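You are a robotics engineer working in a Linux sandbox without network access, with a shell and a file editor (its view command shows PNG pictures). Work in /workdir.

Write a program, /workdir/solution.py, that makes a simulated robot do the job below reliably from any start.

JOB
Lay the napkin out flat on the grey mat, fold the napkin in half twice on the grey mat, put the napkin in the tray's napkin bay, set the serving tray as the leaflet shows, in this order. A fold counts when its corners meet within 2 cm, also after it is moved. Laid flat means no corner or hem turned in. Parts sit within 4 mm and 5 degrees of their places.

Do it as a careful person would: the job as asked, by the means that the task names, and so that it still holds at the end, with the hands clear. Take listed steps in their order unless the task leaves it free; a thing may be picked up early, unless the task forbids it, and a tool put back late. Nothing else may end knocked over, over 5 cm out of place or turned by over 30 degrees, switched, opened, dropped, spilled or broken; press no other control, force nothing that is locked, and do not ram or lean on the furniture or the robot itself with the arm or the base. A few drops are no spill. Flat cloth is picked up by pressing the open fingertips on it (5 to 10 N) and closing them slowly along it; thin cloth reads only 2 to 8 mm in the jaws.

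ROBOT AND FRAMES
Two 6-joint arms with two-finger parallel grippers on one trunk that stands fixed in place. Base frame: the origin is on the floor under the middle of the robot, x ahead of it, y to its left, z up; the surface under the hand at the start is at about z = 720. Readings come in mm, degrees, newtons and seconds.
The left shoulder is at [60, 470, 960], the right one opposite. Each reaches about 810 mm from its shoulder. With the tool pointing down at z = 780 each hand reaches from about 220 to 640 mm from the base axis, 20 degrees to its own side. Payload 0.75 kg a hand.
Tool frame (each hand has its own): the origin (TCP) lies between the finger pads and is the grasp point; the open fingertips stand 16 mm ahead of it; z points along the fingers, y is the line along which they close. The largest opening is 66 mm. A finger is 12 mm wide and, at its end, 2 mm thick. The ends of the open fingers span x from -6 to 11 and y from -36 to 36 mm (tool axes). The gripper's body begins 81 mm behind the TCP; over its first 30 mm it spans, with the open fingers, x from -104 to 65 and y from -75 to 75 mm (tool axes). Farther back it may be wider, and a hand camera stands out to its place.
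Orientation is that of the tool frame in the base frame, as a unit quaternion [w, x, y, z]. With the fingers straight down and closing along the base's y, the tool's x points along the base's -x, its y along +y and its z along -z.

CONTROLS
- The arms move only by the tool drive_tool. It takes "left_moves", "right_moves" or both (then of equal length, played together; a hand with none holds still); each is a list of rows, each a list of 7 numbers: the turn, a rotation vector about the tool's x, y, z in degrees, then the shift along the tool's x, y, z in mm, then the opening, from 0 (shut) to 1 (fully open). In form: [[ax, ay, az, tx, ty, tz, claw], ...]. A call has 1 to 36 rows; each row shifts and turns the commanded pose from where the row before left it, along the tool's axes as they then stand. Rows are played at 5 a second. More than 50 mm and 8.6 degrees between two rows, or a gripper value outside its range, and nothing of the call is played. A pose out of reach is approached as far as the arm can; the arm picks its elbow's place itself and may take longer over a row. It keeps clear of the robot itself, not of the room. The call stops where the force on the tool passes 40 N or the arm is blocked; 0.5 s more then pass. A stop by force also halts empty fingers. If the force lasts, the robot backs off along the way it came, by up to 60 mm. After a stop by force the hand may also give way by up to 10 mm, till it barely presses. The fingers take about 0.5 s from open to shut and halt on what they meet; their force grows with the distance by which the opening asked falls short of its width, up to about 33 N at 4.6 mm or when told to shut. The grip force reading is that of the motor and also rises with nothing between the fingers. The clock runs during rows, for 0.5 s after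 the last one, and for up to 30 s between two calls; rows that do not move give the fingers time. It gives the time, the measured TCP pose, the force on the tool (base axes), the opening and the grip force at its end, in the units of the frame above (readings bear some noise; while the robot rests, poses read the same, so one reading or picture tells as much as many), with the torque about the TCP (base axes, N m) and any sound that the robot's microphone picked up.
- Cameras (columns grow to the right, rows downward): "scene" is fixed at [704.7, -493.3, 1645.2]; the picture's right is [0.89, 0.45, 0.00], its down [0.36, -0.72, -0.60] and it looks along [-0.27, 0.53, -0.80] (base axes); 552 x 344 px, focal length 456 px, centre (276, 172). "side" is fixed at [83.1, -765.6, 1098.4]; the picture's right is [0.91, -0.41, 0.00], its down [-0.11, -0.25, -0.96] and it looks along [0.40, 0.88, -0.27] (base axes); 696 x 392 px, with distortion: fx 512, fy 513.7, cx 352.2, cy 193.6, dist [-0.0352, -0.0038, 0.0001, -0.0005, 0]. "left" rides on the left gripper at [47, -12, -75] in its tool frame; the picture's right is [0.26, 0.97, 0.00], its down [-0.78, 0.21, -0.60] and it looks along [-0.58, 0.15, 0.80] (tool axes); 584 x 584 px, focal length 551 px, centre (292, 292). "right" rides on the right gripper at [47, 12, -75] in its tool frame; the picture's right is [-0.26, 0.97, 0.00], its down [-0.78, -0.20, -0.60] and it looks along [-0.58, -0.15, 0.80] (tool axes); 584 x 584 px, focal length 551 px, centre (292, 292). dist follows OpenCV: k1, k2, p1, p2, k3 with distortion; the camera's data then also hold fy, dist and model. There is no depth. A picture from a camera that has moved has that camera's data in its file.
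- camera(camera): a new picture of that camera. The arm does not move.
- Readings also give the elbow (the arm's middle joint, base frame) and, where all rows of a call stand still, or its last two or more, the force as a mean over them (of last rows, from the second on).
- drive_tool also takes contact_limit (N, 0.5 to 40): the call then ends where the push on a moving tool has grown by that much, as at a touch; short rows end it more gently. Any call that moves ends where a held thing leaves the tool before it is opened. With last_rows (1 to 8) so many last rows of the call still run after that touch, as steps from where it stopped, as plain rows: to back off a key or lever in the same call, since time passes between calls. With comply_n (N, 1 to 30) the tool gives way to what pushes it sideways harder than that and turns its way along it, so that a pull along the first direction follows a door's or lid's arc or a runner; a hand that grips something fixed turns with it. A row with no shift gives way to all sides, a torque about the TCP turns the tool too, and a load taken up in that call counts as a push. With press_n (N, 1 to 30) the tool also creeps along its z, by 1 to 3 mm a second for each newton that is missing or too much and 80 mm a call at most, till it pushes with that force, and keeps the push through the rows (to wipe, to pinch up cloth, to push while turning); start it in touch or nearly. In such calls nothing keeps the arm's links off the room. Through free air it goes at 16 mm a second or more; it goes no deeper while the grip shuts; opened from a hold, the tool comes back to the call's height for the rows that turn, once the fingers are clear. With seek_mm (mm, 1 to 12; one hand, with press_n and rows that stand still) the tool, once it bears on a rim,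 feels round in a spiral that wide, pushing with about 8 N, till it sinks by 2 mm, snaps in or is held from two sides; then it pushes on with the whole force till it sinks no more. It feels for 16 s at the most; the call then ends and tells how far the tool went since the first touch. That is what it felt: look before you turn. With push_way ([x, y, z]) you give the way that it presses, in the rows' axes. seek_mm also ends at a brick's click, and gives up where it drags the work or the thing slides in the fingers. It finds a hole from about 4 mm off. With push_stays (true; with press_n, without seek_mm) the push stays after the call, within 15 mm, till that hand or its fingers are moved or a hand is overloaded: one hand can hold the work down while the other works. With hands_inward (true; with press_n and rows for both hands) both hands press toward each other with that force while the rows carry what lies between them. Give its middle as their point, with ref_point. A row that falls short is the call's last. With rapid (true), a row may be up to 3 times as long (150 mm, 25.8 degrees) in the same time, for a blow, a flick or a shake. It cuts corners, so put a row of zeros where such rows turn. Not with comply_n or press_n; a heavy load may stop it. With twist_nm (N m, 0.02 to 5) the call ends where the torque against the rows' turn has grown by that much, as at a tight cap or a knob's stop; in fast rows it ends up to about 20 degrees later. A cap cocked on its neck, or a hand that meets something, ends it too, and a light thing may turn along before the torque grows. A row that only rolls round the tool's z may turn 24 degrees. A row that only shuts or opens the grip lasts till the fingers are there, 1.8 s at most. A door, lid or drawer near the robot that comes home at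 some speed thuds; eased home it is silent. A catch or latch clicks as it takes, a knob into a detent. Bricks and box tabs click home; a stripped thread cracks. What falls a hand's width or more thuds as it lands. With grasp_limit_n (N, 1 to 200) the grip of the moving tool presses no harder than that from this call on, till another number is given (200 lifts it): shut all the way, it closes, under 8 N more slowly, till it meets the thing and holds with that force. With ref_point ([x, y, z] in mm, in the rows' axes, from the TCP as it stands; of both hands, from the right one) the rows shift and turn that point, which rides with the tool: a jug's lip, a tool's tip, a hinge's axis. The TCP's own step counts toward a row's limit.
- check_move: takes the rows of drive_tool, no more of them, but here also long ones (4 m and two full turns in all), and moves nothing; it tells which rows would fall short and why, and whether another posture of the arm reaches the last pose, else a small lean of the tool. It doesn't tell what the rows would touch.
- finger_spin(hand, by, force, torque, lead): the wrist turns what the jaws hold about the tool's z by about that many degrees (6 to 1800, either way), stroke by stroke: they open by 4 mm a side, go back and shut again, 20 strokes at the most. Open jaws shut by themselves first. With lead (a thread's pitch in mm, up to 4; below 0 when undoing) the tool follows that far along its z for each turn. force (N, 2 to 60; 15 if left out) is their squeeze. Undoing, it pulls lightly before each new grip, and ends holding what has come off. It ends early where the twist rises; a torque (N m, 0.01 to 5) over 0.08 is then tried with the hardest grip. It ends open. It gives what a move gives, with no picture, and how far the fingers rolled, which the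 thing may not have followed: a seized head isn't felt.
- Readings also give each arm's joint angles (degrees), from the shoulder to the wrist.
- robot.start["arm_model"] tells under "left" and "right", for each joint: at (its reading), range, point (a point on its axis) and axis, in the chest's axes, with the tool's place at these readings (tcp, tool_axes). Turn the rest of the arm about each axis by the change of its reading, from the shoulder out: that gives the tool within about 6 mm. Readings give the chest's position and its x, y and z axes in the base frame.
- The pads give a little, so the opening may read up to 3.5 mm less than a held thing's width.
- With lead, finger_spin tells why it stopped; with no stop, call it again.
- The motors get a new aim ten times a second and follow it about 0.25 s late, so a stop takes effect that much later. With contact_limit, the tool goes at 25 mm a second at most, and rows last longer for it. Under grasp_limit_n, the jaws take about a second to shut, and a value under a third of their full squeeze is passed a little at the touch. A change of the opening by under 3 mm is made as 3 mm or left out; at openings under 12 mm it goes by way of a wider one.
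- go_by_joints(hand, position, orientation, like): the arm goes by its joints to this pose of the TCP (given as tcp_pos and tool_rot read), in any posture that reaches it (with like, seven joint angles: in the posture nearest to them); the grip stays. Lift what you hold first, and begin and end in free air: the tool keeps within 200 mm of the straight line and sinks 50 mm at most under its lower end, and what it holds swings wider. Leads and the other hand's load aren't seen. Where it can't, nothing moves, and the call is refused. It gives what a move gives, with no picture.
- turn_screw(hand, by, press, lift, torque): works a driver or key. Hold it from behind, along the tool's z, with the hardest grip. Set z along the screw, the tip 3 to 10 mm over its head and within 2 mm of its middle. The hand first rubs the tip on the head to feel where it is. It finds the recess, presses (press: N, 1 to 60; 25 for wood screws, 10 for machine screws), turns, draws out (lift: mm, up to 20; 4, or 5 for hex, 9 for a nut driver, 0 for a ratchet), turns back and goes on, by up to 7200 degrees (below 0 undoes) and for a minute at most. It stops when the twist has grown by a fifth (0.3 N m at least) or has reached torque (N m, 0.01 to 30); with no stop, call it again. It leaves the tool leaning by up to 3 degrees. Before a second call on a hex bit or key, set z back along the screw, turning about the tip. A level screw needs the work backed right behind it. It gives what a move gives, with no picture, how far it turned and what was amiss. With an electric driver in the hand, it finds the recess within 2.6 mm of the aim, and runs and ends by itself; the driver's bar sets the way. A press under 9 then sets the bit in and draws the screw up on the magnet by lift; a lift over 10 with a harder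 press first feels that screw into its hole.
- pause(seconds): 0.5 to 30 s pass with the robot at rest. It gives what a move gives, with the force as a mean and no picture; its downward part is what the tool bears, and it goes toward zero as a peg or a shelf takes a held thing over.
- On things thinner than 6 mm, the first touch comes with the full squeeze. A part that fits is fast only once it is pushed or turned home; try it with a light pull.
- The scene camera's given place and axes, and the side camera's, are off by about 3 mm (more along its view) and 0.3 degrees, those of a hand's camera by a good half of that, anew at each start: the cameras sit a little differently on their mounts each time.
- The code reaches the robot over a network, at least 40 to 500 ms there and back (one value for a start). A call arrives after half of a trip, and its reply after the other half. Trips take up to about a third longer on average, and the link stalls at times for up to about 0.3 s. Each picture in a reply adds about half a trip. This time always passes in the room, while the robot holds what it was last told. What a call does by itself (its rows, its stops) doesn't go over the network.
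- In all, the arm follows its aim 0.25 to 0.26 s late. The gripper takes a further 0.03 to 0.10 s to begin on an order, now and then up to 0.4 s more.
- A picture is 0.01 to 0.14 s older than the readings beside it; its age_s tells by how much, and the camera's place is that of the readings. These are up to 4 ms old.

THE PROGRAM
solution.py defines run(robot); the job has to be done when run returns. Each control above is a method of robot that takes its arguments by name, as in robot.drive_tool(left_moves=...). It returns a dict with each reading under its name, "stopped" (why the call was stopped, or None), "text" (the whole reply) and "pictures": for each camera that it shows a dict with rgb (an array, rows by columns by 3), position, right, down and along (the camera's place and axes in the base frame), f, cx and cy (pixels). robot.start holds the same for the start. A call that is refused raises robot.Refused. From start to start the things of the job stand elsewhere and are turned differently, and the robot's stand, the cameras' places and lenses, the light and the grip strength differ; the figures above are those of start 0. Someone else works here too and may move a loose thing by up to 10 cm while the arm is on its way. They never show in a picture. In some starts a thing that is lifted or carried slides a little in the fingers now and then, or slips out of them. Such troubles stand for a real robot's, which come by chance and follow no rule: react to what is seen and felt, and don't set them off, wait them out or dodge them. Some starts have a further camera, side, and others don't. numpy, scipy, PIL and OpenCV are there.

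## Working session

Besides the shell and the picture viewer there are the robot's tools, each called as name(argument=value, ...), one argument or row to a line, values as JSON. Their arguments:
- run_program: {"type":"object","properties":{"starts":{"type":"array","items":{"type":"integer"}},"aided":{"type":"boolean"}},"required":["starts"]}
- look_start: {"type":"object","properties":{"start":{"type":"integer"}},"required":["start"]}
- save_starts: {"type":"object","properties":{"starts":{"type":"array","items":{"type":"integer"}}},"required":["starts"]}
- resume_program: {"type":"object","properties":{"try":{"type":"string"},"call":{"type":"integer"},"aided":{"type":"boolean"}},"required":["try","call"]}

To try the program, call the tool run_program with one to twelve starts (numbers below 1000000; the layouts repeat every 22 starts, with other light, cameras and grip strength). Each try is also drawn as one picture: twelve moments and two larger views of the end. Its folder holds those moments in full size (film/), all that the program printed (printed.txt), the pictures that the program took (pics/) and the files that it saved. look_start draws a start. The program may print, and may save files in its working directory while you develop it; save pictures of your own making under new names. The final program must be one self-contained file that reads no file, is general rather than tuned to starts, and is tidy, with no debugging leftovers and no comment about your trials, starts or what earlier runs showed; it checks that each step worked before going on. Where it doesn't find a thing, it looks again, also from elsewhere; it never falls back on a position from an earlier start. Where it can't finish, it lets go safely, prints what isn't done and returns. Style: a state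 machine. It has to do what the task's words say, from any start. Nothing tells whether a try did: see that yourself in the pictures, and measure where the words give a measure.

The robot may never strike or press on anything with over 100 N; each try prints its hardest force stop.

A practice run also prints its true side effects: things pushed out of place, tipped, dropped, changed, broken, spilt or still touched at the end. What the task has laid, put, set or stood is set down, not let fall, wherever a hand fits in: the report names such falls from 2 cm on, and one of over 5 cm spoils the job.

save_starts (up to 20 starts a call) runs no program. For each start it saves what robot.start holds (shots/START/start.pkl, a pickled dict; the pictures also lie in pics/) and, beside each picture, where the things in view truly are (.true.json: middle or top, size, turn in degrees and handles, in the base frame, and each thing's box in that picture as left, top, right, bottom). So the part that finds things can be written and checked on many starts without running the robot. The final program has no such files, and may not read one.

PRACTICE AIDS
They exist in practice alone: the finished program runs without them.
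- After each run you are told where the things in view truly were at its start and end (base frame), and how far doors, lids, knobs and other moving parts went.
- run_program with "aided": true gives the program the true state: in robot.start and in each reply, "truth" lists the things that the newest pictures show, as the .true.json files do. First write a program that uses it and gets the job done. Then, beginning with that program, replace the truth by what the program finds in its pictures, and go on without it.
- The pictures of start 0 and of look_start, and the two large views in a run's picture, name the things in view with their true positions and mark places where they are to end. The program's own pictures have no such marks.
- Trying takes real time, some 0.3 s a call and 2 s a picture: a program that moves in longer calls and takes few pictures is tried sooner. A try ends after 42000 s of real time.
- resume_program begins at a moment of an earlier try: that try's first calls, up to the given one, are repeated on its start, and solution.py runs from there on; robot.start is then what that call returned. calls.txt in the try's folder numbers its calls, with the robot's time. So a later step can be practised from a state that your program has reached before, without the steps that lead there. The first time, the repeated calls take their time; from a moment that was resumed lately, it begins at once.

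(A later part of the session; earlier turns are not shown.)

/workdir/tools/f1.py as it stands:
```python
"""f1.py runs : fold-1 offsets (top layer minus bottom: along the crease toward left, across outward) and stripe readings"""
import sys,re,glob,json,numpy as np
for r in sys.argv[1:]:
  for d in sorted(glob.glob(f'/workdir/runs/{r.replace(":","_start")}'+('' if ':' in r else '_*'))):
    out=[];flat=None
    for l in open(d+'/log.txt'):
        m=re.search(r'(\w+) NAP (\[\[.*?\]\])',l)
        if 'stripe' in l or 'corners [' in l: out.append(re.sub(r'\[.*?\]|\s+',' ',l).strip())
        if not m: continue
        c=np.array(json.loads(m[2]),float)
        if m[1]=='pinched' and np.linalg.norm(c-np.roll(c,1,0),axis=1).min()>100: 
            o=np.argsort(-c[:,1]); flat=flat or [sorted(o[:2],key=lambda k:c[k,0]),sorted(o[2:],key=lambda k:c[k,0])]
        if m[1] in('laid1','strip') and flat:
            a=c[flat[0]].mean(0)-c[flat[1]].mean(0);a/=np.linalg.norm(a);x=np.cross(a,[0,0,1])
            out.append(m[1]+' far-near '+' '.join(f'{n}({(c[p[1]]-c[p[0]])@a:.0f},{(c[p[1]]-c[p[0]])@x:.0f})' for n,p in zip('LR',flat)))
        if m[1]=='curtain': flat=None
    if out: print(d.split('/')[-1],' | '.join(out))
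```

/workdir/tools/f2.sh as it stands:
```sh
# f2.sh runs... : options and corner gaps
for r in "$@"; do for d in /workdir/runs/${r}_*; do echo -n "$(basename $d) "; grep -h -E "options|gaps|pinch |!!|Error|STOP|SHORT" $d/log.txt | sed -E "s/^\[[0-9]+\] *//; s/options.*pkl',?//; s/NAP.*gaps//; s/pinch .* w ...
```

```bash
cd /workdir && cat src/f_cloth.py
```

```text
# ------------------------------------------------------ handling the napkin

CLOTH = TABLE + 1       # where the fingertips meet flat cloth


class NapkinSteps:
    """The states that take the napkin from a heap to the tray's bay. Each returns the next one."""

    def look_down(self, spot, height=500.0, level=CLOTH, beyond=-np.inf, wide=False):
        """See the lying napkin from above: all of it that lies to the left of beyond."""
        arm, spot, views = self.left, at(spot, TABLE), []
        spots = [spot + heading(arm.azimuth(spot) + side) * 100 for side in (-90, 90)] if wide else [spot]
        while len(views) < len(spots):
            self.body.go(arm, arm.overlooking(spots[len(views)], height), speed=230)
            _D.tag = 'down'  #D
            views.append(self.body.view(arm))
            if len(views) == len(spots):
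                napkin = Lying(views, level)
                hidden = napkin.hidden[napkin.hidden[:, 1] > beyond]
                if len(hidden) > 4 and len(views) < 6:
                    spots.append(at(hidden[np.argmax(norm(hidden[:, None] - spots).min(1))], TABLE))
        self.napkin_place = napkin.frame.middle
        nap('   seen', False); log('   views', len(views), 'share', round(napkin.share, 2), 'size', napkin.frame.size, 'yaw', round(napkin.frame.yaw, 1), 'at', napkin.frame.middle[:2])  #D
        return napkin

    def look_round(self, arm, grip, level, distance):
        """See the lower end of the hanging napkin from three sides."""
        target = at(grip, level)
        stops = {angle: arm.sighting(target - heading(arm.azimuth(target) + angle) * distance, target)
                 for angle in range(-80, 81, 5)}
        stops = {angle: stop for angle, stop in stops.items() if stop and (90 if level > 1000 else 240) < stop[0][0] < 560}
        if not stops:
            raise Trouble("the hanging napkin cannot be looked at")
        least, most = min(stops) + 40, max(stops) - 40
        middle = np.clip(0, least, most) if least < most else (least + most) / 2
        views = []
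        for angle in (middle - 40, middle, middle + 40):
            self.body.go(arm, stops[min(stops, key=lambda other: abs(other - angle))], speed=240)
            _D.tag = 'round!'  #D
            views.append(self.body.view(arm))
        hanging = Hanging(views, grip)
        nap('   hang', False); log('   grip', grip, 'tip', hanging.tip, hanging.sure)  #D
        return hanging

    def rest(self, arm):
        return arm.aim((260, 300 * arm.side, 1050), 30, opening=JAW)

    def lift_napkin(self):
        """Pinch the napkin where it sticks out farthest, which is at a corner or near one."""
        body, left = self.body, self.left
        body.go(self.right, self.rest(self.right), speed=230)
        napkin = self.look_down(self.napkin_place, 420, BAY_FLOOR + 3)
        spots, middle = napkin.points[napkin.depth(napkin.points) > 16], napkin.points.mean(0)
        awkward = ((self.bay.margin(spots) < 32) & (self.tray.margin(spots) > -40) | (spots[:, 0] < 250)
                   | (norm((spots - left.shoulder)[:, :2]) > 660) | (norm(spots - self.missed) < 40))
        scores = (norm(spots - middle) if self.wanted is None else -norm(spots - self.wanted)) - 1000 * awkward
        spot = spots[scores.argmax()]
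        if napkin.share > 0.6:
            # Held a little beside a corner, the napkin hangs with its side corners apart.
            spot = spots[np.argmax(scores - 1000 * (norm(spots - spot) < O('beside', 25)))]
        floor = BAY_FLOOR if self.bay.margin(spot) > 0 else TRAY_TOP if self.tray.margin(spot) > 0 else TABLE
        spot = self.missed = at(spot, floor + 1)
        body.pinch(left, spot, left.standing(spot, left.handy(spot, bearing(spot - middle))), 40, within=5)
        self.missed, self.wanted = np.zeros(3), None
        body.go(left, left.aim(at(spot, TABLE + 120), 15), left.aim(at(middle, TABLE + 450), 60))
        self.napkin_place = np.array([360.0, 100.0, TABLE])
        return "take_hem"

    def hands(self):
        """The hand that holds the napkin, and the other one."""
        for arm in self.body.arms:
            if arm.holds:
                return arm, self.body.other(arm)
        raise Trouble("the napkin slipped from the hand")

    def pass_tip(self):
        """Let the napkin hang from one hand, and take its lowest tip, a corner, with the other."""
        body = self.body
        holder, taker = self.hands()
        side = holder.side
        high = np.array([320.0, 130.0 * side, 1400.0 if holder is self.left else 1560.0])
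        body.move({holder: [holder.aim(high, 80)], taker: [self.rest(taker)]})
        hanging = self.look_round(taker, holder.place, 1100, 340)
        if not (1050 < hanging.tip[2] < 1150 and hanging.sure):
            body.go(holder, holder.aim(at(high, min(1570, high[2] + 1100 - hanging.tip[2])), 80))
            hanging = self.look_round(taker, holder.place, 1110, 340)
        spot = hanging.tip + np.clip(hanging.section(15)[0] - hanging.tip, -8, 15) * [0.7, 0.7, 1]
        half = hanging.section(27)[1]
        R = min((taker.nearest_attitude(spot - 25 * UP, 155, roll) for roll in (0, -30, 30, -55, 55)),
                key=lambda axes: max(abs(axes[:, 1] @ half), 12))
        log('   half', half, 'across', round(abs(R[:, 1] @ half)))  #D
        self.close_on(taker, spot - R[:, 2] * 3, R, R[:, 2] * 60 + 10 * UP)
        length, low, high = holder.place[2] - taker.place[2], taker.place, np.array([340.0, 40.0 * side, 1410.0])
        body.move({holder: [holder.aim(low + length * np.array([0, 0.65 * side, 0.4]), 60),
                            holder.aim(high + length * np.array([0, 0.6 * side, -0.55]), 50)],
                   taker: [taker.aim(low + [0, -20 * side, 40], 110), taker.aim(high, 90)]})
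        body.grip(holder, JAW)
        body.go(holder, holder.aim(holder.place + [-30, 100 * side, -60], 50))
        return "take_hem"

    def close_on(self, arm, grip, R, way):
        """Come along a way to hanging cloth and close on it."""
        lean, roll, side = arm.stance(grip, R)
        before = (grip - way, R if arm.reaches(grip - way, R) else arm.nearest_attitude(grip - way, lean, roll, side), JAW)
        self.body.go(arm, before)
        _D.tag = 'near!'; self.body.view(arm)  #D
        self.body.go(arm, (grip - unit(way) * 6, R, JAW), speed=120)
        self.body.settle(arm, grip, within=3)
        _D.tag = 'at!'; self.body.view(arm)  #D
        self.body.grip(arm, 0, 2)
        show(arm, '   closed')  #D
        if not arm.holds:
            self.body.go(arm, before)
            raise Trouble("the fingers missed the hanging napkin")

    def take_hem(self):
        """With one corner in the left hand, take a hem close to the opposite corner, where it hangs singly."""
        left, right = self.left, self.right
        if self.hands()[0] is right:
            return "pass_tip"
        self.body.go(left, left.aim((340, 40, 1460), 90))
        try:
            hanging = self.look_round(right, left.place, 980, 290)
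        except Trouble:
            return "pass_tip"
        if left.place[2] - hanging.tip[2] < 1.17 * NAPKIN:
            return "pass_tip"
        middle, half = hanging.section(48)
        options = []
        for hem in (middle + half, middle - half):
            for off in range(-40, 41, 10):
                for lean in (115, 100, 85, 70):
                    yaw = bearing(middle - hem) + off
                    R = facing(yaw, lean)
                    grip = hanging.tip + (hem - hanging.tip) * O('hem_r', 0.5) + R[:, 2] * 4
                    if right.reaches(grip, R) and right.reaches(grip - R[:, 2] * 70, R):
                        awkward = max(0, abs(wrap(yaw - right.azimuth(grip) - 10)) - 30)
                        options.append((abs(off) + 0.5 * (115 - lean) + 0.6 * awkward, grip, R))
        if not options:
            raise Trouble("no hem of the hanging napkin is within reach")
        _, grip, R = min(options, key=lambda option: option[0])
        log('   section', middle, half, 'grip', grip, 'yaw', round(bearing(R[:, 2])))  #D
        self.close_on(right, grip, R, R[:, 2] * 70)
        return "lay_double"

    def lay_double(self):
        """Lay the napkin down doubled on a slant, which leaves a neighbour of the right hand's corner bare."""
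        body, left, right = self.body, self.left, self.right
        chord = min(norm(left.place - right.place), 456)
        radius = 765 + np.clip(0.75 * (self.mat.middle[1] - 520), -120, 0)
        low = np.array([330.0, 20.0, 1020.0])
        lefts = [left.aim(low + (chord - 15) * unit([0.1, 0.4, 0.9]), 80),
                 left.aim(low + [0, 40, 10] + (chord - 15) * unit([0.2, 0.9, 0.5]), 50, -50)]
        rights = [right.rolled(low, 130, -80), right.rolled(low + [0, 40, 10], 110, -90)]
        for azimuth, height, slack in ((72, 315, 0), (68.5, 265, 0), (61, 140, 0), (57, 45, 36)):
            way = heading(azimuth)
            lefts.append(left.aim(at(right.shoulder + way * (radius + chord - slack), TABLE + height), 0, azimuth - 180))
            rights.append(right.rolled(at(right.shoulder + way * radius, TABLE + max(height, 180)), 70, -90))
        body.go_both(lefts[:3], rights[:3], speed=170)
        body.wait(0.5)
        nap('hung')  #D
        body.go_both(lefts[3:], rights[3:], speed=130)
        if not left.holds or not right.holds:
            raise Trouble("the napkin slipped from a hand")
        self.bare_side = bearing(left.tips - right.tips) + 118
        body.grip(left, JAW, 2)
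        body.go(left, left.aim(left.place + [0, 30, 120]))
        return "take_neighbour"

    def take_neighbour(self):
        body, left, right = self.body, self.left, self.right
        napkin = self.look_down(right.tips + heading(self.bare_side - 63) * 240, 400, beyond=np.inf)
        corner, hems, cut = napkin.corner(self.bare_side)
        held, free = sorted(hems, key=lambda hem: -hem @ unit(right.tips - corner))
        log('   corner', corner, 'cut', round(cut), 'apart', round(norm(corner - right.tips)), 'held', round(bearing(held)), round(bearing(right.tips - corner)))  #D
        spot = corner + free * 33 + held * 14
        if (cut > 26.5 or not 0.55 < norm(corner - right.tips) / NAPKIN < 1.1 or self.tray.margin(spot) > -32
                or held @ unit(at(right.tips - corner, 0)) < 0.9):
            self.wanted = corner + heading(self.bare_side - 30) * 150
            raise Trouble("no neighbouring corner lies bare")
        try:
            body.pinch(left, spot, left.standing(spot, bearing(held)), 40, within=4)
        except Trouble:
            spot = spot + free * 8 + held * 6
            body.pinch(left, spot, left.standing(spot, bearing(held)), 50, within=4)
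        body.go(left, left.aim(left.place + 80 * UP + 20 * held, 0, bearing(held)), speed=120)
        return "lay_flat"

    def lay_flat(self):
        """Hold the napkin up by two neighbouring corners and draw it down toward the robot."""
        body, left, right = self.body, self.left, self.right
        far = right.within_reach(min(620, self.mat.middle[0] + 130), 768) + 390 * UP
        near = right.within_reach(300, 690) + 80 * UP
        back = unit(at(far - near, 0))
        across = np.cross(UP, back)

        def pair(p, lean, roll, drop=0.0):
            return left.aim(p + across * 342 - drop * UP, 0, bearing(-across)), right.rolled(p, lean, roll)

        high = pair(far + 10 * UP, 70, -165)
        body.go_both([left.aim((520, 450, 1080), 0, -100), high[0]], [right.rolled((500, 120, 1100), 70, -130), high[1]], speed=170)
        body.wait(1.5)
        nap('curtain')  #D
        body.go_both(*zip(pair(far - back * 30 - 8 * UP, 70, -165), pair(far - back * 190 - 165 * UP, 60, -160),
                          pair(near, 45, O('roll_e', -150), 25)), speed=150)
        nap('laid')  #D
        if not left.holds or not right.holds:
            raise Trouble("the napkin slipped from a hand")
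        body.grip(right, 30, 2)
        body.go(right, (right.place - right.pose[1][:, 2] * 90, right.pose[1], None))
        body.smooth_out(left, back * 14)
        body.go(right, self.rest(right), speed=230)
        self.napkin_place = near + (back + across) * NAPKIN / 2
        return "spread"

    def clear_edge(self):
        """From this y on, the mat is clear of the tray."""
        return max(self.mat.corners[:, 1].min(), self.tray.corners[:, 1].max() + 10)

    def clearance(self, outline):
        """How far an outline keeps inside the mat and off the tray."""
        return np.minimum(self.mat.margin(outline), -self.tray.margin(outline)).min(-1)

    def pull(self, napkin, way, turned=0.0):
        """Slide the lying napkin that way by its leading edge; taken off its middle line, it turns as it trails."""
        way, middle = at(way, 0), napkin.points.mean(0)
        spots = napkin.points[napkin.depth(napkin.points) > 30]
        far = np.maximum(*[norm((spots + end - self.left.shoulder)[:, :2]) for end in (0, way)])
        spots = spots[(self.tray.margin(spots) < -45) & (far < 640)]
        if not len(spots):
            raise Trouble("the napkin cannot be slid from where it lies")
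        lead = heading(bearing(way) - turned)
        spot = spots[np.argmax((spots - middle) @ lead - 2 * norm(np.cross(spots - middle, lead)))]
        swing = (1 - np.exp(-norm(way) / 300)) * wrap(bearing(way) - bearing(spot - middle))
        goal = middle + way + turn(0, 0, swing) @ (spot - middle)
        log('   pull', spot, goal - spot, 'swing', round(swing))  #D
        self.body.slide(self.left, spot, goal, self.left.azimuth((spot + goal) / 2))
        self.napkin_place = napkin.frame.middle + way

    def centre_on_mat(self, napkin, size):
        """Slide the napkin, which should have that size, clear onto the mat and about square to it."""
        frame = napkin.frame
        corners = Frame((0, 0), 0.6 * frame.yaw, size).corners * [1, 1, 0]
        outline = np.linspace(corners, np.roll(corners, 1, 0), 12).reshape(-1, 3)
        middles = np.array([self.mat.place(x, y) for x in range(-140, 100, 6) for y in range(-140, 140, 6)])
        middles = middles[middles[:, 0] + outline[:, 0].min() > 235]
        scores = np.minimum(self.clearance(middles[:, None] + outline), 28) - middles[:, :2] @ [0.06, 0.03]
        self.pull(napkin, middles[scores.argmax()] - frame.middle, np.clip(-1.3 * frame.yaw, -25, 25))

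    def spread(self):
        """Slide the napkin onto the mat, and away from any corner that lies tucked under."""
        tugs = 0
        for _ in range(10):
            napkin = self.look_down(self.napkin_place, wide=True)
            if napkin.share < 0.7:
                raise Trouble("the napkin does not lie open")
            if self.clearance(napkin.outline) < 6:
                self.centre_on_mat(napkin, (NAPKIN, NAPKIN))
                continue
            corners = napkin.corners()
            lacks = NAPKIN - norm(corners - np.roll(corners, 1, 0))
            cuts = np.array([napkin.corner(napkin.frame.yaw + angle)[2] for angle in (-135, -45, 45, 135)])
            log('   sides', NAPKIN - lacks, 'cuts', np.round(cuts))  #D
            if napkin.share > 0.94 and cuts.max() < 14 and lacks.max() < 12:
                self.flat = napkin
                return "hand_over_hem"
            tugs += 1
            if tugs > 3:
                break
            worst = corners[np.argmax(cuts + np.maximum(lacks, np.roll(lacks, -1)).clip(0))]
            self.pull(napkin, unit(napkin.frame.middle - worst) * 80)
        raise Trouble("the napkin does not lie flat")

    def hand_over_hem(self):
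        """Pinch the middle of the right hem and give it, doubled, to the right hand."""
        body, left, right = self.body, self.left, self.right
        corners = self.flat.corners()
        middles = corners[:2].mean(0), corners[2:].mean(0)
        crease = unit(middles[1] - middles[0])
        yaw = bearing(crease)
        spot = middles[0] + crease * 14 + heading(yaw - 90) * O('bias_r', 0)
        body.pinch(left, spot, left.standing(spot, yaw - 180, 15), 40)
        nap('pinched')  #D
        meeting = next(p for p in middles[0] - np.outer(range(0, 500, 2), crease) if norm((p - right.shoulder)[:2]) < 766)
        height, R = TABLE + O('hand_h', 215), left.pose[1]
        raised = at(meeting, height)
        grip, level, _ = right.pointing(raised - 22 * UP, yaw, 76)
        body.go_both([left.poised(at(spot, TABLE + 100), R), left.poised(at(spot, height), R),
                      left.poised(raised, facing(yaw - 180, 35))],
                     [(grip - level[:, 2] * gap, level, JAW) for gap in (170, 140, 100)], speed=110)
        body.settle(left, raised - left.pose[1][:, 2] * TIP, tries=1)
        self.close_on(right, left.tips - 20 * UP - level[:, 2] * 3, level, level[:, 2] * 85)
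        body.grip(left, 40, 2)
        body.go(left, (left.place + crease * 40 + 60 * UP, None, JAW))
        self.crease = crease
        return "take_other_hem"

    def take_other_hem(self):
        """Pinch the middle of the left hem, which the stripes mark exactly."""
        left, right = self.left, self.right
        napkin = self.look_down(right.tips + self.crease * 250, beyond=right.tips[1] + 220)
        yaw = bearing(self.crease)
        far, near = (napkin.corner(yaw + angle)[0] for angle in (-40, 40))
        along, spot = unit(far - near), (far + near) / 2
        crease = np.cross(UP, along)
        log('   corners', far, near, round(norm(far - near)))  #D
        if abs(norm(far - near) - NAPKIN) > 80:
            raise Trouble("the left hem does not lie open")
        hem = napkin.outline[np.abs((napkin.outline - spot) @ along) < 18]
        spot = spot + crease * np.percentile((hem - spot) @ crease, 85)
        spot = spot - crease * 16 + along * O('bias_l', 0)
        self.body.pinch(left, spot, left.standing(spot, bearing(crease)), 40)
        nap('pinched')  #D
        return "fold_first"

    def fold_first(self):
        """Lift the napkin by its middle line and draw it down taut, so that the halves lie on each other."""
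        body, left, right = self.body, self.left, self.right
        far, near = right.within_reach(575, 762), right.within_reach(338, 712)
        way = unit(near - far)
        crease, span = np.cross(way, UP), NAPKIN - 36

        def pair(share, height):
            grip = at(far + (near - far) * share, TABLE + max(height + 12, 78))
            spot = at(grip + crease * np.sqrt(span ** 2 - (grip[2] + 10 - TABLE - height) ** 2), TABLE + height)
            return left.poised(spot, facing(bearing(crease), 0, -O('pitch1', 0))), right.pointing(grip, bearing(crease), 72)

        level = right.tips + unit(at(left.tips - right.tips, 0)) * (span - 10)
        body.go(left, left.poised(level, left.pose[1]), speed=130)
        body.go_both(*zip(pair(0.0, 205)), speed=130)
        body.wait(1.0)
        nap('hang1')  #D
        body.go_both(*zip(*[pair(*key) for key in O('lay1', ((0.05, 172), (0.25, 148), (0.55, 118), (0.8, 70), (1.0, 14)))]), speed=O('speed1', 100))
        nap('laid1')  #D
        if not left.holds or not right.holds:
            raise Trouble("the napkin slipped from a hand")
        body.grip(right, 30, 2)
        body.go(right, (right.place - right.pose[1][:, 2] * 70 + 30 * UP, right.pose[1], None), speed=150)
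        body.go(right, self.rest(right), speed=230)
        body.let_go(left, way * 15)
        self.napkin_place = near + crease * NAPKIN / 2 - way * NAPKIN / 4
        return "settle_strip"

    def settle_strip(self):
        """Slide the folded strip wholly onto the mat and check its shape."""
        for _ in range(3):
            napkin = self.look_down(self.napkin_place, 480, wide=True)
            frame = napkin.frame
            if abs(frame.size[0] - NAPKIN / 2) > 40 or abs(frame.size[1] - NAPKIN) > 40:
                break
            if self.clearance(napkin.outline) > 6:
                nap('strip', False)  #D
                self.strip = napkin
                return "fold_second"
            self.centre_on_mat(napkin, frame.size + [80, 0])
        raise Trouble("the first fold is not straight")

    def fold_second(self):
        """Pinch the strip's middle, lift it and draw it down taut toward the tray."""
        body, left = self.body, self.left
        corners = self.strip.corners()
        along = unit(corners[2] - corners[1])
        across = np.cross(along, UP)
        spot = corners[1:3].mean(0) - across * O('in2', NAPKIN / 4)
        body.pinch(left, spot + along * O('bias2', 0), left.standing(spot, bearing(across)), O('open2', JAW), O('n2', 12), first=O('first2', JAW))
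        nap('pinched')  #D
        end = np.array([np.clip(self.bay.middle[0], self.mat.corners[:, 0].min() + 125, 520), self.clear_edge() + 35, TABLE])
        back = heading(90)

        def stop(run, height, pitch):
            return left.poised(end + back * run + UP * height, facing(O('yaw2', 0), 0, pitch * np.cos(np.radians(O('yaw2', 0)))))

        body.go(left, left.poised(at(spot, TABLE + 100), left.pose[1]), left.poised(at(spot, TABLE + 215), left.pose[1]),
                stop(370, 215, 0), speed=110)
        body.wait(0.5)
        nap('hang2')  #D
        body.go(left, *[stop(*key) for key in O('lay2', ((340, 170, 10), (250, 145, 25), (140, 110, 38), (60, 60, 40), (0, 14, 40)))], speed=90)
        nap('laid2')  #D
        if not left.holds:
            raise Trouble("the napkin slipped from the hand")
        body.let_go(left, -back * 15)
        self.napkin_place = end + back * NAPKIN / 4
        return "check_square"

    def check_square(self):
        napkin = self.square = self.look_down(self.napkin_place, 400)
        nap('square', False)  #D
        return "stow"

    def stow(self):
        """Take the folded napkin by its fold and draw it over the tray's rim into the bay."""
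        body, left, frame, bay = self.body, self.left, self.square.frame, self.bay
        spot = frame.place(0, -frame.size[1] / 2 + O('in3', 16), CLOTH)
        body.pinch(left, spot, left.standing(spot, frame.yaw), O('open3', 56), 2, within=4)
        nap('pinched3')  #D
        rim = bay.size[1] / 2

        def stop(y, height):
            return left.poised(bay.place(0, y, TABLE + height), facing(bay.yaw))

        body.go(left, left.poised(at(spot, TABLE + 50), left.pose[1]), stop(rim + 10, O('h3', 75)), stop(rim - 70, O('h3', 75)), speed=70)
        nap('over')  #D
        body.go(left, stop(-30, 50), stop(-rim + 42, 20), speed=70)
        nap('in')  #D
        body.let_go(left)
        self.look_down(bay.middle, 400, BAY_FLOOR + 4)
        nap('stowed', False)  #D
        return None
```

```bash
cd /workdir && cat src/h_job.py src/z_dev.py dev/main.py mk.sh tools/q.py
```

```text
# ------------------------------------------------------------------ the job

# For each pair of survey pictures and each hand: place, lean and yaw.
SURVEY = [(((300, 330, 1080), -10, -30), ((230, -280, 1050), -5, 10)),
          (((250, 170, 1060), 0, 10), ((330, -330, 1020), -15, 60)),
          (((430, 330, 980), -15, -95), ((260, -170, 940), 5, -20)),
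          (((330, 110, 940), 15, -40), ((470, -330, 960), 0, 110)),
          (((300, 420, 1150), -15, -5), ((300, -40, 1030), 5, 20)),
          (((480, 380, 1200), -25, 100), ((380, -60, 930), 25, 70)),
          (((400, 30, 960), 20, 0), ((300, -400, 1000), 0, 30)),
          (((480, 120, 1000), 10, -130), ((380, -330, 900), 15, 40))]

# Where the job goes on after a trouble in each state.
FALLBACK = dict(survey="survey", lift_napkin="lift_napkin", pass_tip="take_hem", take_hem="take_hem",
                lay_double="take_hem", take_neighbour="lift_napkin", lay_flat="take_hem", spread="lift_napkin",
                hand_over_hem="spread", take_other_hem="spread", fold_first="spread", settle_strip="lift_napkin",
                fold_second="settle_strip", check_square="lift_napkin", stow="check_square")


class Job(NapkinSteps):
    """The state machine."""

    def __init__(self, body):
        self.body, self.left, self.right = body, body.left, body.right
        self.tray = self.mat = self.napkin_place = None
        self.troubles, self.fallback = 0, "survey"
        self.missed, self.wanted = np.zeros(3), None

    @property
    def bay(self):
        return Frame(self.tray.place(-40, 0), self.tray.yaw, (232, 250))

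    def survey(self):
        """Look at the table from many sides, calibrate the arms by it and find the tray and the mat."""
        body, views = self.body, []
        for left, right in SURVEY:
            body.go_both([self.left.aim(*left, JAW)], [self.right.aim(*right, JAW)], speed=240)
            views += [body.view(arm) for arm in body.arms]
        miss, rays = calibrate(body.arms, views)
        if miss > 0.6 or min(rays) < 100:
            raise Trouble("the hands' pictures do not fit together")
        self.tray, self.mat = find_tray(views), find_mat(views)
        self.napkin_place = Lying(views, TABLE + 25).frame.middle
        return "lift_napkin"

    def free_hands(self, keeper=None):
        """Set down what the hands hold, but for the keeper, and raise them."""
        body = self.body
        for arm in body.arms:
            if arm is keeper:
                continue
            if arm.holds and not keeper:
                out = at(arm.place - arm.shoulder, 0)
                spot = arm.shoulder + unit(out) * min(norm(out), 730)
                if arm.place[2] > TABLE + 250:
                    spot = arm.within_reach(420, 700 if arm is self.right else 400)
                body.go(arm, (at(spot, min(arm.place[2], TABLE + 110)), None, None), speed=130)
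            body.grip(arm, JAW, 2)
            body.go(arm, arm.aim(at(arm.place + [0, 60 * arm.side, 0], max(arm.place[2], TABLE + 200)), 40))

    def recover(self):
        """Make ready for the state that follows a trouble."""
        holder = next((arm for arm in self.body.arms if arm.holds), None)
        if self.fallback == "take_hem" and holder:
            self.free_hands(holder)
            self.body.go(holder, holder.aim(at(holder.place, max(holder.place[2], TABLE + 300)), 70))
            return self.fallback
        self.free_hands()
        return "lift_napkin" if self.fallback == "take_hem" else self.fallback

    def run(self, state="survey"):
        while state and self.troubles <= O('troubles', 2):
            _D.state = state; _D.tag = ''; save_state(self, state); log(f'== {state} t={_D.now} real={time.time() - _D.t0:.0f}')  #D
            if state == O('until', None) and _D.calls > _D.begun: return  #D
            try:
                state = getattr(self, state)()
            except Trouble as trouble:
                print(f"{state}: {trouble}")
                log('!!', state, trouble)  #D
                self.troubles += 1
                self.fallback, state = FALLBACK.get(state, self.fallback), "recover"


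# ==== development only ====
import pickle, time, os, io, json, traceback
np.set_printoptions(suppress=True, precision=1, linewidth=220)
class _D: n = 0; truth = {}; t0 = time.time(); now = 0; last = None; tag = ''; calls = 0; variant = 0; opt = {}; state = ''
class _Spy:
    def __init__(s, robot):
        s._r = robot; s.start = robot.start; s.Refused = robot.Refused; _D.last = robot.start; _D.t0 = time.time()
        for t in robot.start.get('truth') or []: _D.truth[t['name']] = t
    def __getattr__(s, name):
        f = getattr(s._r, name)
        def call(**kw):
            if time.time() - _D.t0 > O('real', 2400): raise SystemError('out of real time')
            _D.calls += 1; r = f(**kw)
            for t in r.get('truth') or []: _D.truth[t['name']] = t
            if 'time' in r: _D.now = r['time']; _D.last = r
            open('text.txt','a').write(f'--- {_D.calls} {name} {[(k,len(v) if isinstance(v,list) else v) for k,v in kw.items()]}\n'+r.get('text','')+'\n')
            for k in r:
                if 'out of reach' in k: log('   SHORT', k[:10], r[k])
            if r.get('stopped'): log('   STOP', name, r['stopped'][:110])
            if name == 'camera':
                p = dict(r['pictures'][kw['camera']])
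                p.update(cam=kw['camera'], tag=_D.tag, state=_D.state, truth=r.get('truth'), calls=_D.calls, cal={a.name: (a.offsets, a.mount) for a in _D.body.arms},
                         read={k: v for k, v in _D.last.items() if k not in ('pictures', 'text', 'truth', 'arm_model')})
                pickle.dump(p, open(f'p{_D.n:03d}.pkl', 'wb')); _D.n += 1
            return r
        return call
def log(*a):
    with open('log.txt', 'a') as f: print(f'[{_D.calls}]', *a, file=f)
def dev_body(robot):
    if 'arm_model' not in robot.start: robot.start['arm_model'] = pickle.load(open('/workdir/shots/0/start.pkl', 'rb'))['arm_model']
    _D.body = Body(_Spy(robot)); return _D.body
def show(arm, tag=''):
    p = arm.place; lean, yaw, side = arm.stance(*arm.pose); yaw += arm.azimuth(p)
    log(tag, arm.name, p, f'lean {lean:.1f} side {side:.1f} yaw {yaw:.1f} w {arm.width}', 'F', arm.force)
def pic(b, cam, tag=''):
    _D.tag = tag; v = b.view(cam); _D.tag = ''; return v
def corners(): return np.array(_D.truth['napkin']['own_corners'], float)
def gaps():
    c = corners(); return [int(norm(c[i] - c[j])) for i, j in ((0, 1), (1, 2), (2, 3), (3, 0), (0, 2), (1, 3))]
def nap(tag='', look=True):
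    if not _D.truth: return
    if look: pic(_D.body, 'scene', tag)
    t = _D.truth.get('napkin')
    if t: log(tag, 'NAP', corners().astype(int).tolist(), 'open', t['lies_open'], 'top', t['top_z'], 'gaps', gaps())
def start_no(): return int(os.getcwd().split('start')[-1].split('_')[0])
class _P(pickle.Pickler):
    def persistent_id(s, o):
        if isinstance(o, Arm): return ('arm', o.name)
        if isinstance(o, Body): return ('body',)
        if globals().get(type(o).__name__) is type(o) and type(o).__module__ == Arm.__module__: return ('obj', type(o).__name__, o.__dict__)
class _U(pickle.Unpickler):
    def persistent_load(s, k):
        if k[0] == 'arm': return getattr(_D.body, k[1])
        if k[0] == 'body': return _D.body
        o = object.__new__(globals()[k[1]]); o.__dict__.update(k[2]); return o
def save_state(job, name):
    arms = [(a.offsets, a.mount, a.command, a.opening, a.lag) for a in _D.body.arms]
    _P(open(f's{_D.calls:04d}_{name}.pkl', 'wb')).dump((name, _D.calls, arms, {k: v for k, v in job.__dict__.items()}, _D.truth))
def load_state(job, path):
    name, _D.calls, arms, d, truth = _U(open(path, 'rb')).load(); job.__dict__.update(d); _D.truth = {**truth, **_D.truth}
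    for a, v in zip(_D.body.arms, arms): a.offsets, a.mount, a.command, a.opening, a.lag = v
    return name
def order():
    """options of this run; resumed runs take theirs in turn from the queue"""
    plan = json.load(open('/workdir/plan.json')); opt = dict(plan.get('all', {}))
    if _D.first['time'] > 1:
        for n, o in enumerate(plan['queue']):
            if o['start'] != start_no(): continue
            try: os.mkdir(f'/workdir/var/{n}'); opt.update(o); break
            except FileExistsError: pass
        else: raise SystemError('no order')
    return opt
def O(key, default): return _D.opt.get(key, default)
def order():
    """options of this run; resumed runs take theirs in turn from the queue"""
    plan = json.load(open('/workdir/plan.json')); opt = dict(plan.get('all', {}))
    if _D.first['time'] > 1:
        for n, o in enumerate(plan['queue']):
            if o['start'] != start_no(): continue
            try: os.mkdir(f'/workdir/var/{n}'); opt.update(o); break
            except FileExistsError: pass
        else: raise SystemError('no order')
    return opt
def O(key, default): return _D.opt.get(key, default)
def run(robot):
    _D.first = dict(robot.start); _D.opt = order(); job = Job(dev_body(robot)); state = 'survey'
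    if 'state' in _D.opt: state = load_state(job, _D.opt['state']); state = O('begin', state); job.troubles = 0
    _D.begun = _D.calls; log('options', _D.opt)
    try: job.run(state)
    except Exception: log(traceback.format_exc()); print(traceback.format_exc()[-600:])
    log(f'== end t={_D.now} real={time.time() - _D.t0:.0f}')
cd /workdir; F=""; for n in "$@"; do F="$F dev/$n.py"; done; cat src/[a-y]_*.py src/z_dev.py $F > solution.py; python3 -m py_compile solution.py
"""q.py BEGIN "[(run,start,state,k,{opts}),...]" {all} : write plan.json and list the resume calls"""
import sys,glob,json,os,shutil
Q=[]
for r,s,st,k,*o in eval(sys.argv[2]):
    f=sorted(glob.glob(f'/workdir/runs/{r:03d}_start{s}/s[0-9]*_{st}.pkl'))[k]; Q.append(dict(start=s,state=f,**({'begin':sys.argv[1]} if sys.argv[1]!='-' else {}),**(o[0] if o else {})))
    print(f'{r:03d}_start{s}',int(os.path.basename(f)[1:5]))
json.dump(dict(all=eval(sys.argv[3]) if len(sys.argv)>3 else {'troubles':0},queue=Q),open('/workdir/plan.json','w')); shutil.rmtree('/workdir/var'); os.mkdir('/workdir/var')
```

resume_program(
  try="110_start6",
  call=218,
  aided=true,
)

```text
start 6: the program ran to its end; ended at 498 s after 39 calls; force stops 0; side effects: none; picture: runs/124_start6/film.png
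truly, at the start (base frame, mm): napkin middle [356.0, -28.0, 747.0], its own corners [[263.0, 68.0, 727.0], [301.0, -100.0, 727.0], [350.0, -38.0, 797.0], [444.0, 70.0, 727.0]], 21% lying open; grey mat top [518.0, 370.0, 720.0], turned -90.0 degrees; tray's napkin bay top [345.0, -21.0, 726.0], turned -89.0 degrees; serving tray middle [385.0, -20.0, 730.0], turned -89.0 degrees; oil cruet middle [603.0, -199.0, 767.0], turned 83.0 degrees; yellow stopper middle [549.0, -279.0, 733.0], turned 86.0 degrees; salt pot middle [442.0, -247.0, 743.0], turned -38.0 degrees; blue lid middle [480.0, -364.0, 732.0], turned -91.0 degrees; oregano pot middle [357.0, -249.0, 743.0], turned -5.0 degrees; green lid middle [341.0, -349.0, 732.0], turned -11.0 degrees; pepper pot middle [275.0, -221.0, 743.0], turned 3.0 degrees; black lid middle [250.0, -316.0, 732.0], turned 95.0 degrees; caper jar middle [443.0, -525.0, 753.0], turned -90.0 degrees; olive oil tin middle [312.0, -525.0, 740.0], turned 0.0 degrees; sea salt box middle [533.0, -520.0, 740.0], turned -86.0 degrees; shipping label middle [593.0, -645.0, 795.0], turned -90.0 degrees
truly, at the end (base frame, mm): napkin middle [360.0, -15.0, 731.0], its own corners [[460.0, 62.0, 727.0], [439.0, 57.0, 727.0], [442.0, 72.0, 727.0], [460.0, 66.0, 727.0]], 25% lying open; grey mat top [518.0, 370.0, 720.0], turned -90.0 degrees; tray's napkin bay top [345.0, -23.0, 726.0], turned -89.0 degrees; serving tray middle [385.0, -22.0, 730.0], turned -89.0 degrees; oil cruet middle [603.0, -199.0, 767.0], turned 83.0 degrees; yellow stopper middle [549.0, -279.0, 733.0], turned 86.0 degrees; salt pot middle [442.0, -247.0, 743.0], turned -38.0 degrees; blue lid middle [480.0, -364.0, 732.0], turned -91.0 degrees; oregano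 pot middle [357.0, -249.0, 743.0], turned -5.0 degrees; green lid middle [341.0, -349.0, 732.0], turned -11.0 degrees; pepper pot middle [275.0, -221.0, 743.0], turned 3.0 degrees; black lid middle [250.0, -316.0, 732.0], turned 95.0 degrees; olive oil tin middle [312.0, -525.0, 740.0], turned 0.0 degrees; caper jar middle [443.0, -525.0, 753.0], turned -90.0 degrees
```

resume_program(
  try="110_start6",
  call=218,
  aided=true,
)

```text
start 6: the program ran to its end; ended at 437 s after 11 calls; force stops 0; side effects: table napkin is still touched; picture: runs/125_start6/film.png
truly, at the start (base frame, mm): napkin middle [356.0, -28.0, 747.0], its own corners [[263.0, 68.0, 727.0], [301.0, -100.0, 727.0], [350.0, -38.0, 797.0], [444.0, 70.0, 727.0]], 21% lying open; grey mat top [518.0, 370.0, 720.0], turned -90.0 degrees; tray's napkin bay top [345.0, -21.0, 726.0], turned -89.0 degrees; serving tray middle [385.0, -20.0, 730.0], turned -89.0 degrees; oil cruet middle [603.0, -199.0, 767.0], turned 83.0 degrees; yellow stopper middle [549.0, -279.0, 733.0], turned 86.0 degrees; salt pot middle [442.0, -247.0, 743.0], turned -38.0 degrees; blue lid middle [480.0, -364.0, 732.0], turned -91.0 degrees; oregano pot middle [357.0, -249.0, 743.0], turned -5.0 degrees; green lid middle [341.0, -349.0, 732.0], turned -11.0 degrees; pepper pot middle [275.0, -221.0, 743.0], turned 3.0 degrees; black lid middle [250.0, -316.0, 732.0], turned 95.0 degrees; caper jar middle [443.0, -525.0, 753.0], turned -90.0 degrees; olive oil tin middle [312.0, -525.0, 740.0], turned 0.0 degrees; sea salt box middle [533.0, -520.0, 740.0], turned -86.0 degrees; shipping label middle [593.0, -645.0, 795.0], turned -90.0 degrees
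truly, at the end (base frame, mm): napkin middle [474.0, 390.0, 725.0], its own corners [[623.0, 497.0, 721.0], [479.0, 221.0, 722.0], [474.0, 201.0, 721.0], [619.0, 491.0, 721.0]], 43% lying open; grey mat top [518.0, 370.0, 720.0], turned -90.0 degrees; tray's napkin bay top [345.0, -21.0, 726.0], turned -89.0 degrees; serving tray middle [385.0, -20.0, 730.0], turned -89.0 degrees; oil cruet middle [603.0, -199.0, 767.0], turned 83.0 degrees; yellow stopper middle [549.0, -279.0, 733.0], turned 86.0 degrees; salt pot middle [442.0, -247.0, 743.0], turned -38.0 degrees; blue lid middle [480.0, -364.0, 732.0], turned -91.0 degrees; oregano pot middle [357.0, -249.0, 743.0], turned -5.0 degrees; green lid middle [341.0, -349.0, 732.0], turned -11.0 degrees; pepper pot middle [275.0, -221.0, 743.0], turned 3.0 degrees; black lid middle [250.0, -316.0, 732.0], turned 95.0 degrees; olive oil tin middle [312.0, -525.0, 740.0], turned 0.0 degrees; caper jar middle [443.0, -525.0, 753.0], turned -90.0 degrees; folded t-shirt middle [421.0, 799.0, 751.0], turned -89.0 degrees; folded t-shirt middle [418.0, 803.0, 730.0], turned -91.0 degrees
fold_second: the left hand cannot reach [387. 531. 935.]
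```

resume_program(
  try="110_start19",
  call=95,
  aided=true,
)

```text
start 19: the program ran to its end; ended at 378 s after 95 calls; force stops 1, the hardest at 43 N; side effects: none; picture: runs/126_start19/film.png
truly, at the start (base frame, mm): napkin middle [420.0, 146.0, 747.0], its own corners [[342.0, 254.0, 727.0], [356.0, 82.0, 727.0], [413.0, 136.0, 797.0], [521.0, 231.0, 727.0]], 21% lying open; grey mat top [568.0, 520.0, 720.0], turned -90.0 degrees; tray's napkin bay top [410.0, 154.0, 726.0], turned -97.0 degrees; serving tray middle [450.0, 149.0, 730.0], turned -97.0 degrees; oil cruet middle [643.0, -55.0, 767.0], turned 118.0 degrees; yellow stopper middle [480.0, -200.0, 733.0], turned 96.0 degrees; salt pot middle [551.0, -117.0, 743.0], turned -176.0 degrees; blue lid middle [619.0, -153.0, 732.0], turned 159.0 degrees; oregano pot middle [432.0, -135.0, 743.0], turned -17.0 degrees; green lid middle [403.0, -212.0, 732.0], turned -81.0 degrees; pepper pot middle [362.0, -96.0, 743.0], turned -104.0 degrees; black lid middle [310.0, -164.0, 732.0], turned 85.0 degrees
truly, at the end (base frame, mm): napkin middle [421.0, 455.0, 731.0], its own corners [[511.0, 501.0, 721.0], [403.0, 619.0, 746.0], [337.0, 520.0, 721.0], [504.0, 462.0, 720.0]], 31% lying open; grey mat top [568.0, 520.0, 720.0], turned -90.0 degrees; tray's napkin bay top [410.0, 154.0, 726.0], turned -97.0 degrees; serving tray middle [450.0, 150.0, 730.0], turned -97.0 degrees; oil cruet middle [643.0, -55.0, 767.0], turned 118.0 degrees; yellow stopper middle [480.0, -200.0, 733.0], turned 96.0 degrees; salt pot middle [551.0, -117.0, 743.0], turned -176.0 degrees; blue lid middle [619.0, -153.0, 732.0], turned 159.0 degrees; oregano pot middle [432.0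, -135.0, 743.0], turned -17.0 degrees; green lid middle [403.0, -212.0, 732.0], turned -81.0 degrees; pepper pot middle [362.0, -96.0, 743.0], turned -104.0 degrees; black lid middle [310.0, -164.0, 732.0], turned 85.0 degrees; olive oil tin middle [362.0, -375.0, 740.0], turned 0.0 degrees; caper jar middle [493.0, -375.0, 753.0], turned -90.0 degrees; brown carton left wall middle [418.0, -540.0, 728.0], turned to 2.0 degrees (shut 90.0, open 0.0)
truly, parts that move: brown carton left wall turns from 90 (shut) to 0 (open) degrees: 2 at the start, 2 to 2 on the way, 2 at the end; brown carton left top flap turns from 90 (shut) to 0 (open) degrees: 0 at the start, 0 to 0 on the way, 0 at the end
stow: the fingers gathered no cloth
```

```bash
cd /workdir && sh tools/f2.sh 124 125 126; python3 tools/f1.py 126; cat runs/126_start19/log.txt | cut -c1-220
```

```text
124_start6 |ridge  [343,11,346,8,354,335]|w 2.7|pinched  [307,15,316,5,322,301]|hang2  [59,14,54,3,55,57]|laid2  [32,18,26,5,22,32]|square  [33,18,26,5,23,33]|w 2.5|pinched3  [31,17,26,3,23,32]|over  [24,17,23,4,23,26]|in  [22,15,20,5,22,24]|stowed  [21,15,18,4,20,22]|
125_start6  yaw2: -180,until: stow|ridge  [345,9,345,9,354,336]|w 8.6|pinched  [311,20,324,7,331,304]|!! fold_second the left hand cannot reach [387. 531. 935.]|
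126_start19 |w 2.4|pinched  [363,373,335,373,521,500]|w 1.4|pinched  [318,344,17,343,357,344]|hang1  [10,371,30,371,375,368]|laid1  [11,369,8,368,373,364]|strip  [10,372,7,372,376,367]|ridge  [10,349,8,346,352,343]|w 9.8|pinched  [10,305,8,302,308,298]|hang2  [55,210,187,24,201,76]|laid2  [161,122,176,38,175,187]|square  [161,122,176,39,175,187]|STOP drive_tool stopped in row 1 (left hand): the force on the tool passed its limit at 43 N (the readings are from after the |w 0.0|!! stow the fingers gathered no cloth|
126_start19 corners     352 | laid1 far-near L(4,10) R(5,3) | strip far-near L(5,9) R(5,4)
[95] options {'troubles': 0, 'start': 19, 'state': '/workdir/runs/110_start19/s0095_hand_over_hem.pkl'}
[95] == hand_over_hem t=0 real=0
[113]    pinch [514.6 320.2 723.1] tips [ 0.   0.5 -0.1] w 2.4 F [-2.   0.1 10.3]
[114] pinched NAP [[757, 640, 721], [397, 690, 725], [345, 320, 722], [677, 275, 723]] open 0.94 top 736.0 gaps [363, 373, 335, 373, 521, 500]
[122]    closed right [488.4 161.4 918.5] lean 69.1 side 31.8 yaw 80.5 w 1.9 F [-7.1 -8.1  3.8]
[124] == take_other_hem t=247.6 real=190
[126]    seen NAP [[698, 368, 721], [354, 412, 725], [472, 98, 770], [489, 100, 769]] open 0.48 top 948.0 gaps [346, 338, 17, 343, 355, 342]
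[126]    views 1 share 0.38 size [336.7 198.5] yaw -21.7 at [506.3 342.2]
[126]    corners [698.8 372.7 721. ] [349.4 417.5 721. ] 352
[132]    pinch [527.1 419.  720.5] tips [ 1.6 -1.7 -0.1] w 1.4 F [-1.5  0.2  9. ]
[133] pinched NAP [[689, 377, 721], [374, 423, 727], [473, 96, 769], [490, 101, 766]] open 0.45 top 945.0 gaps [318, 344, 17, 343, 357, 344]
[133] == fold_first t=265.3 real=299
[137] hang1 NAP [[691, 417, 754], [686, 415, 763], [534, 76, 762], [563, 68, 761]] open 0.1 top 944.0 gaps [10, 371, 30, 371, 375, 368]
[139] laid1 NAP [[619, 422, 724], [608, 423, 721], [431, 99, 727], [436, 102, 733]] open 0.43 top 834.0 gaps [11, 369, 8, 368, 373, 364]
[144] == settle_strip t=290.0 real=464
[148]    seen NAP [[620, 422, 723], [608, 423, 721], [435, 102, 728], [440, 105, 734]] open 0.48 top 756.0 gaps [12, 364, 8, 364, 369, 359]
[148]    views 2 share 0.49 size [193.7 379.8] yaw -29.1 at [456.1 301.2]
[148]    pull [554. 424. 721.] [ 29.3 244.7   0. ] swing 13
[159]    seen NAP [[655, 656, 723], [645, 655, 721], [508, 309, 722], [513, 312, 727]] open 0.5 top 743.0 gaps [10, 372, 7, 372, 376, 367]
[159]    views 2 share 0.49 size [188.6 382.1] yaw -23.2 at [500.2 518.6]
[159] strip NAP [[655, 656, 723], [645, 655, 721], [508, 309, 722], [513, 312, 727]] open 0.5 top 743.0 gaps [10, 372, 7, 372, 376, 367]
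[159] == fold_second t=315.5 real=543
[167] ridge NAP [[654, 647, 723], [644, 648, 721], [511, 325, 722], [517, 329, 727]] open 0.47 top 745.0 gaps [10, 349, 8, 346, 352, 343]
[169]    pinch [499.1 519.1 720.6] tips [-2.1  2.3 -0.6] w 9.8 F [-1.8 -0.1 15.1]
[170] pinched NAP [[644, 632, 722], [634, 632, 721], [520, 349, 722], [525, 354, 727]] open 0.41 top 755.0 gaps [10, 305, 8, 302, 308, 298]
[173] hang2 NAP [[500, 714, 768], [490, 742, 721], [364, 573, 722], [493, 695, 781]] open 0.16 top 959.0 gaps [55, 210, 187, 24, 201, 76]
[175] laid2 NAP [[511, 500, 721], [404, 619, 746], [337, 520, 721], [504, 462, 720]] open 0.31 top 771.0 gaps [161, 122, 176, 38, 175, 187]
[177] == check_square t=353.9 real=765
[181]    seen NAP [[511, 501, 721], [404, 619, 746], [337, 520, 721], [504, 462, 720]] open 0.31 top 770.0 gaps [161, 122, 176, 39, 175, 187]
[181]    views 2 share 0.3 size [186.6 322.8] yaw 9.0 at [421.9 459.1]
[181] square NAP [[511, 501, 721], [404, 619, 746], [337, 520, 721], [504, 462, 720]] open 0.31 top 770.0 gaps [161, 122, 176, 39, 175, 187]
[181] == stow t=359.6 real=773
[185]    STOP drive_tool stopped in row 1 (left hand): the force on the tool passed its limit at 43 N (the readings are from after the 
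[188]    pinch [444.6 315.5 739.6] tips [-0.4 -0.8 -0.8] w 0.0 F [ 0.3 -0.5  1.1]
[190] !! stow the fingers gathered no cloth
[190] == end t=377.7 real=812
```

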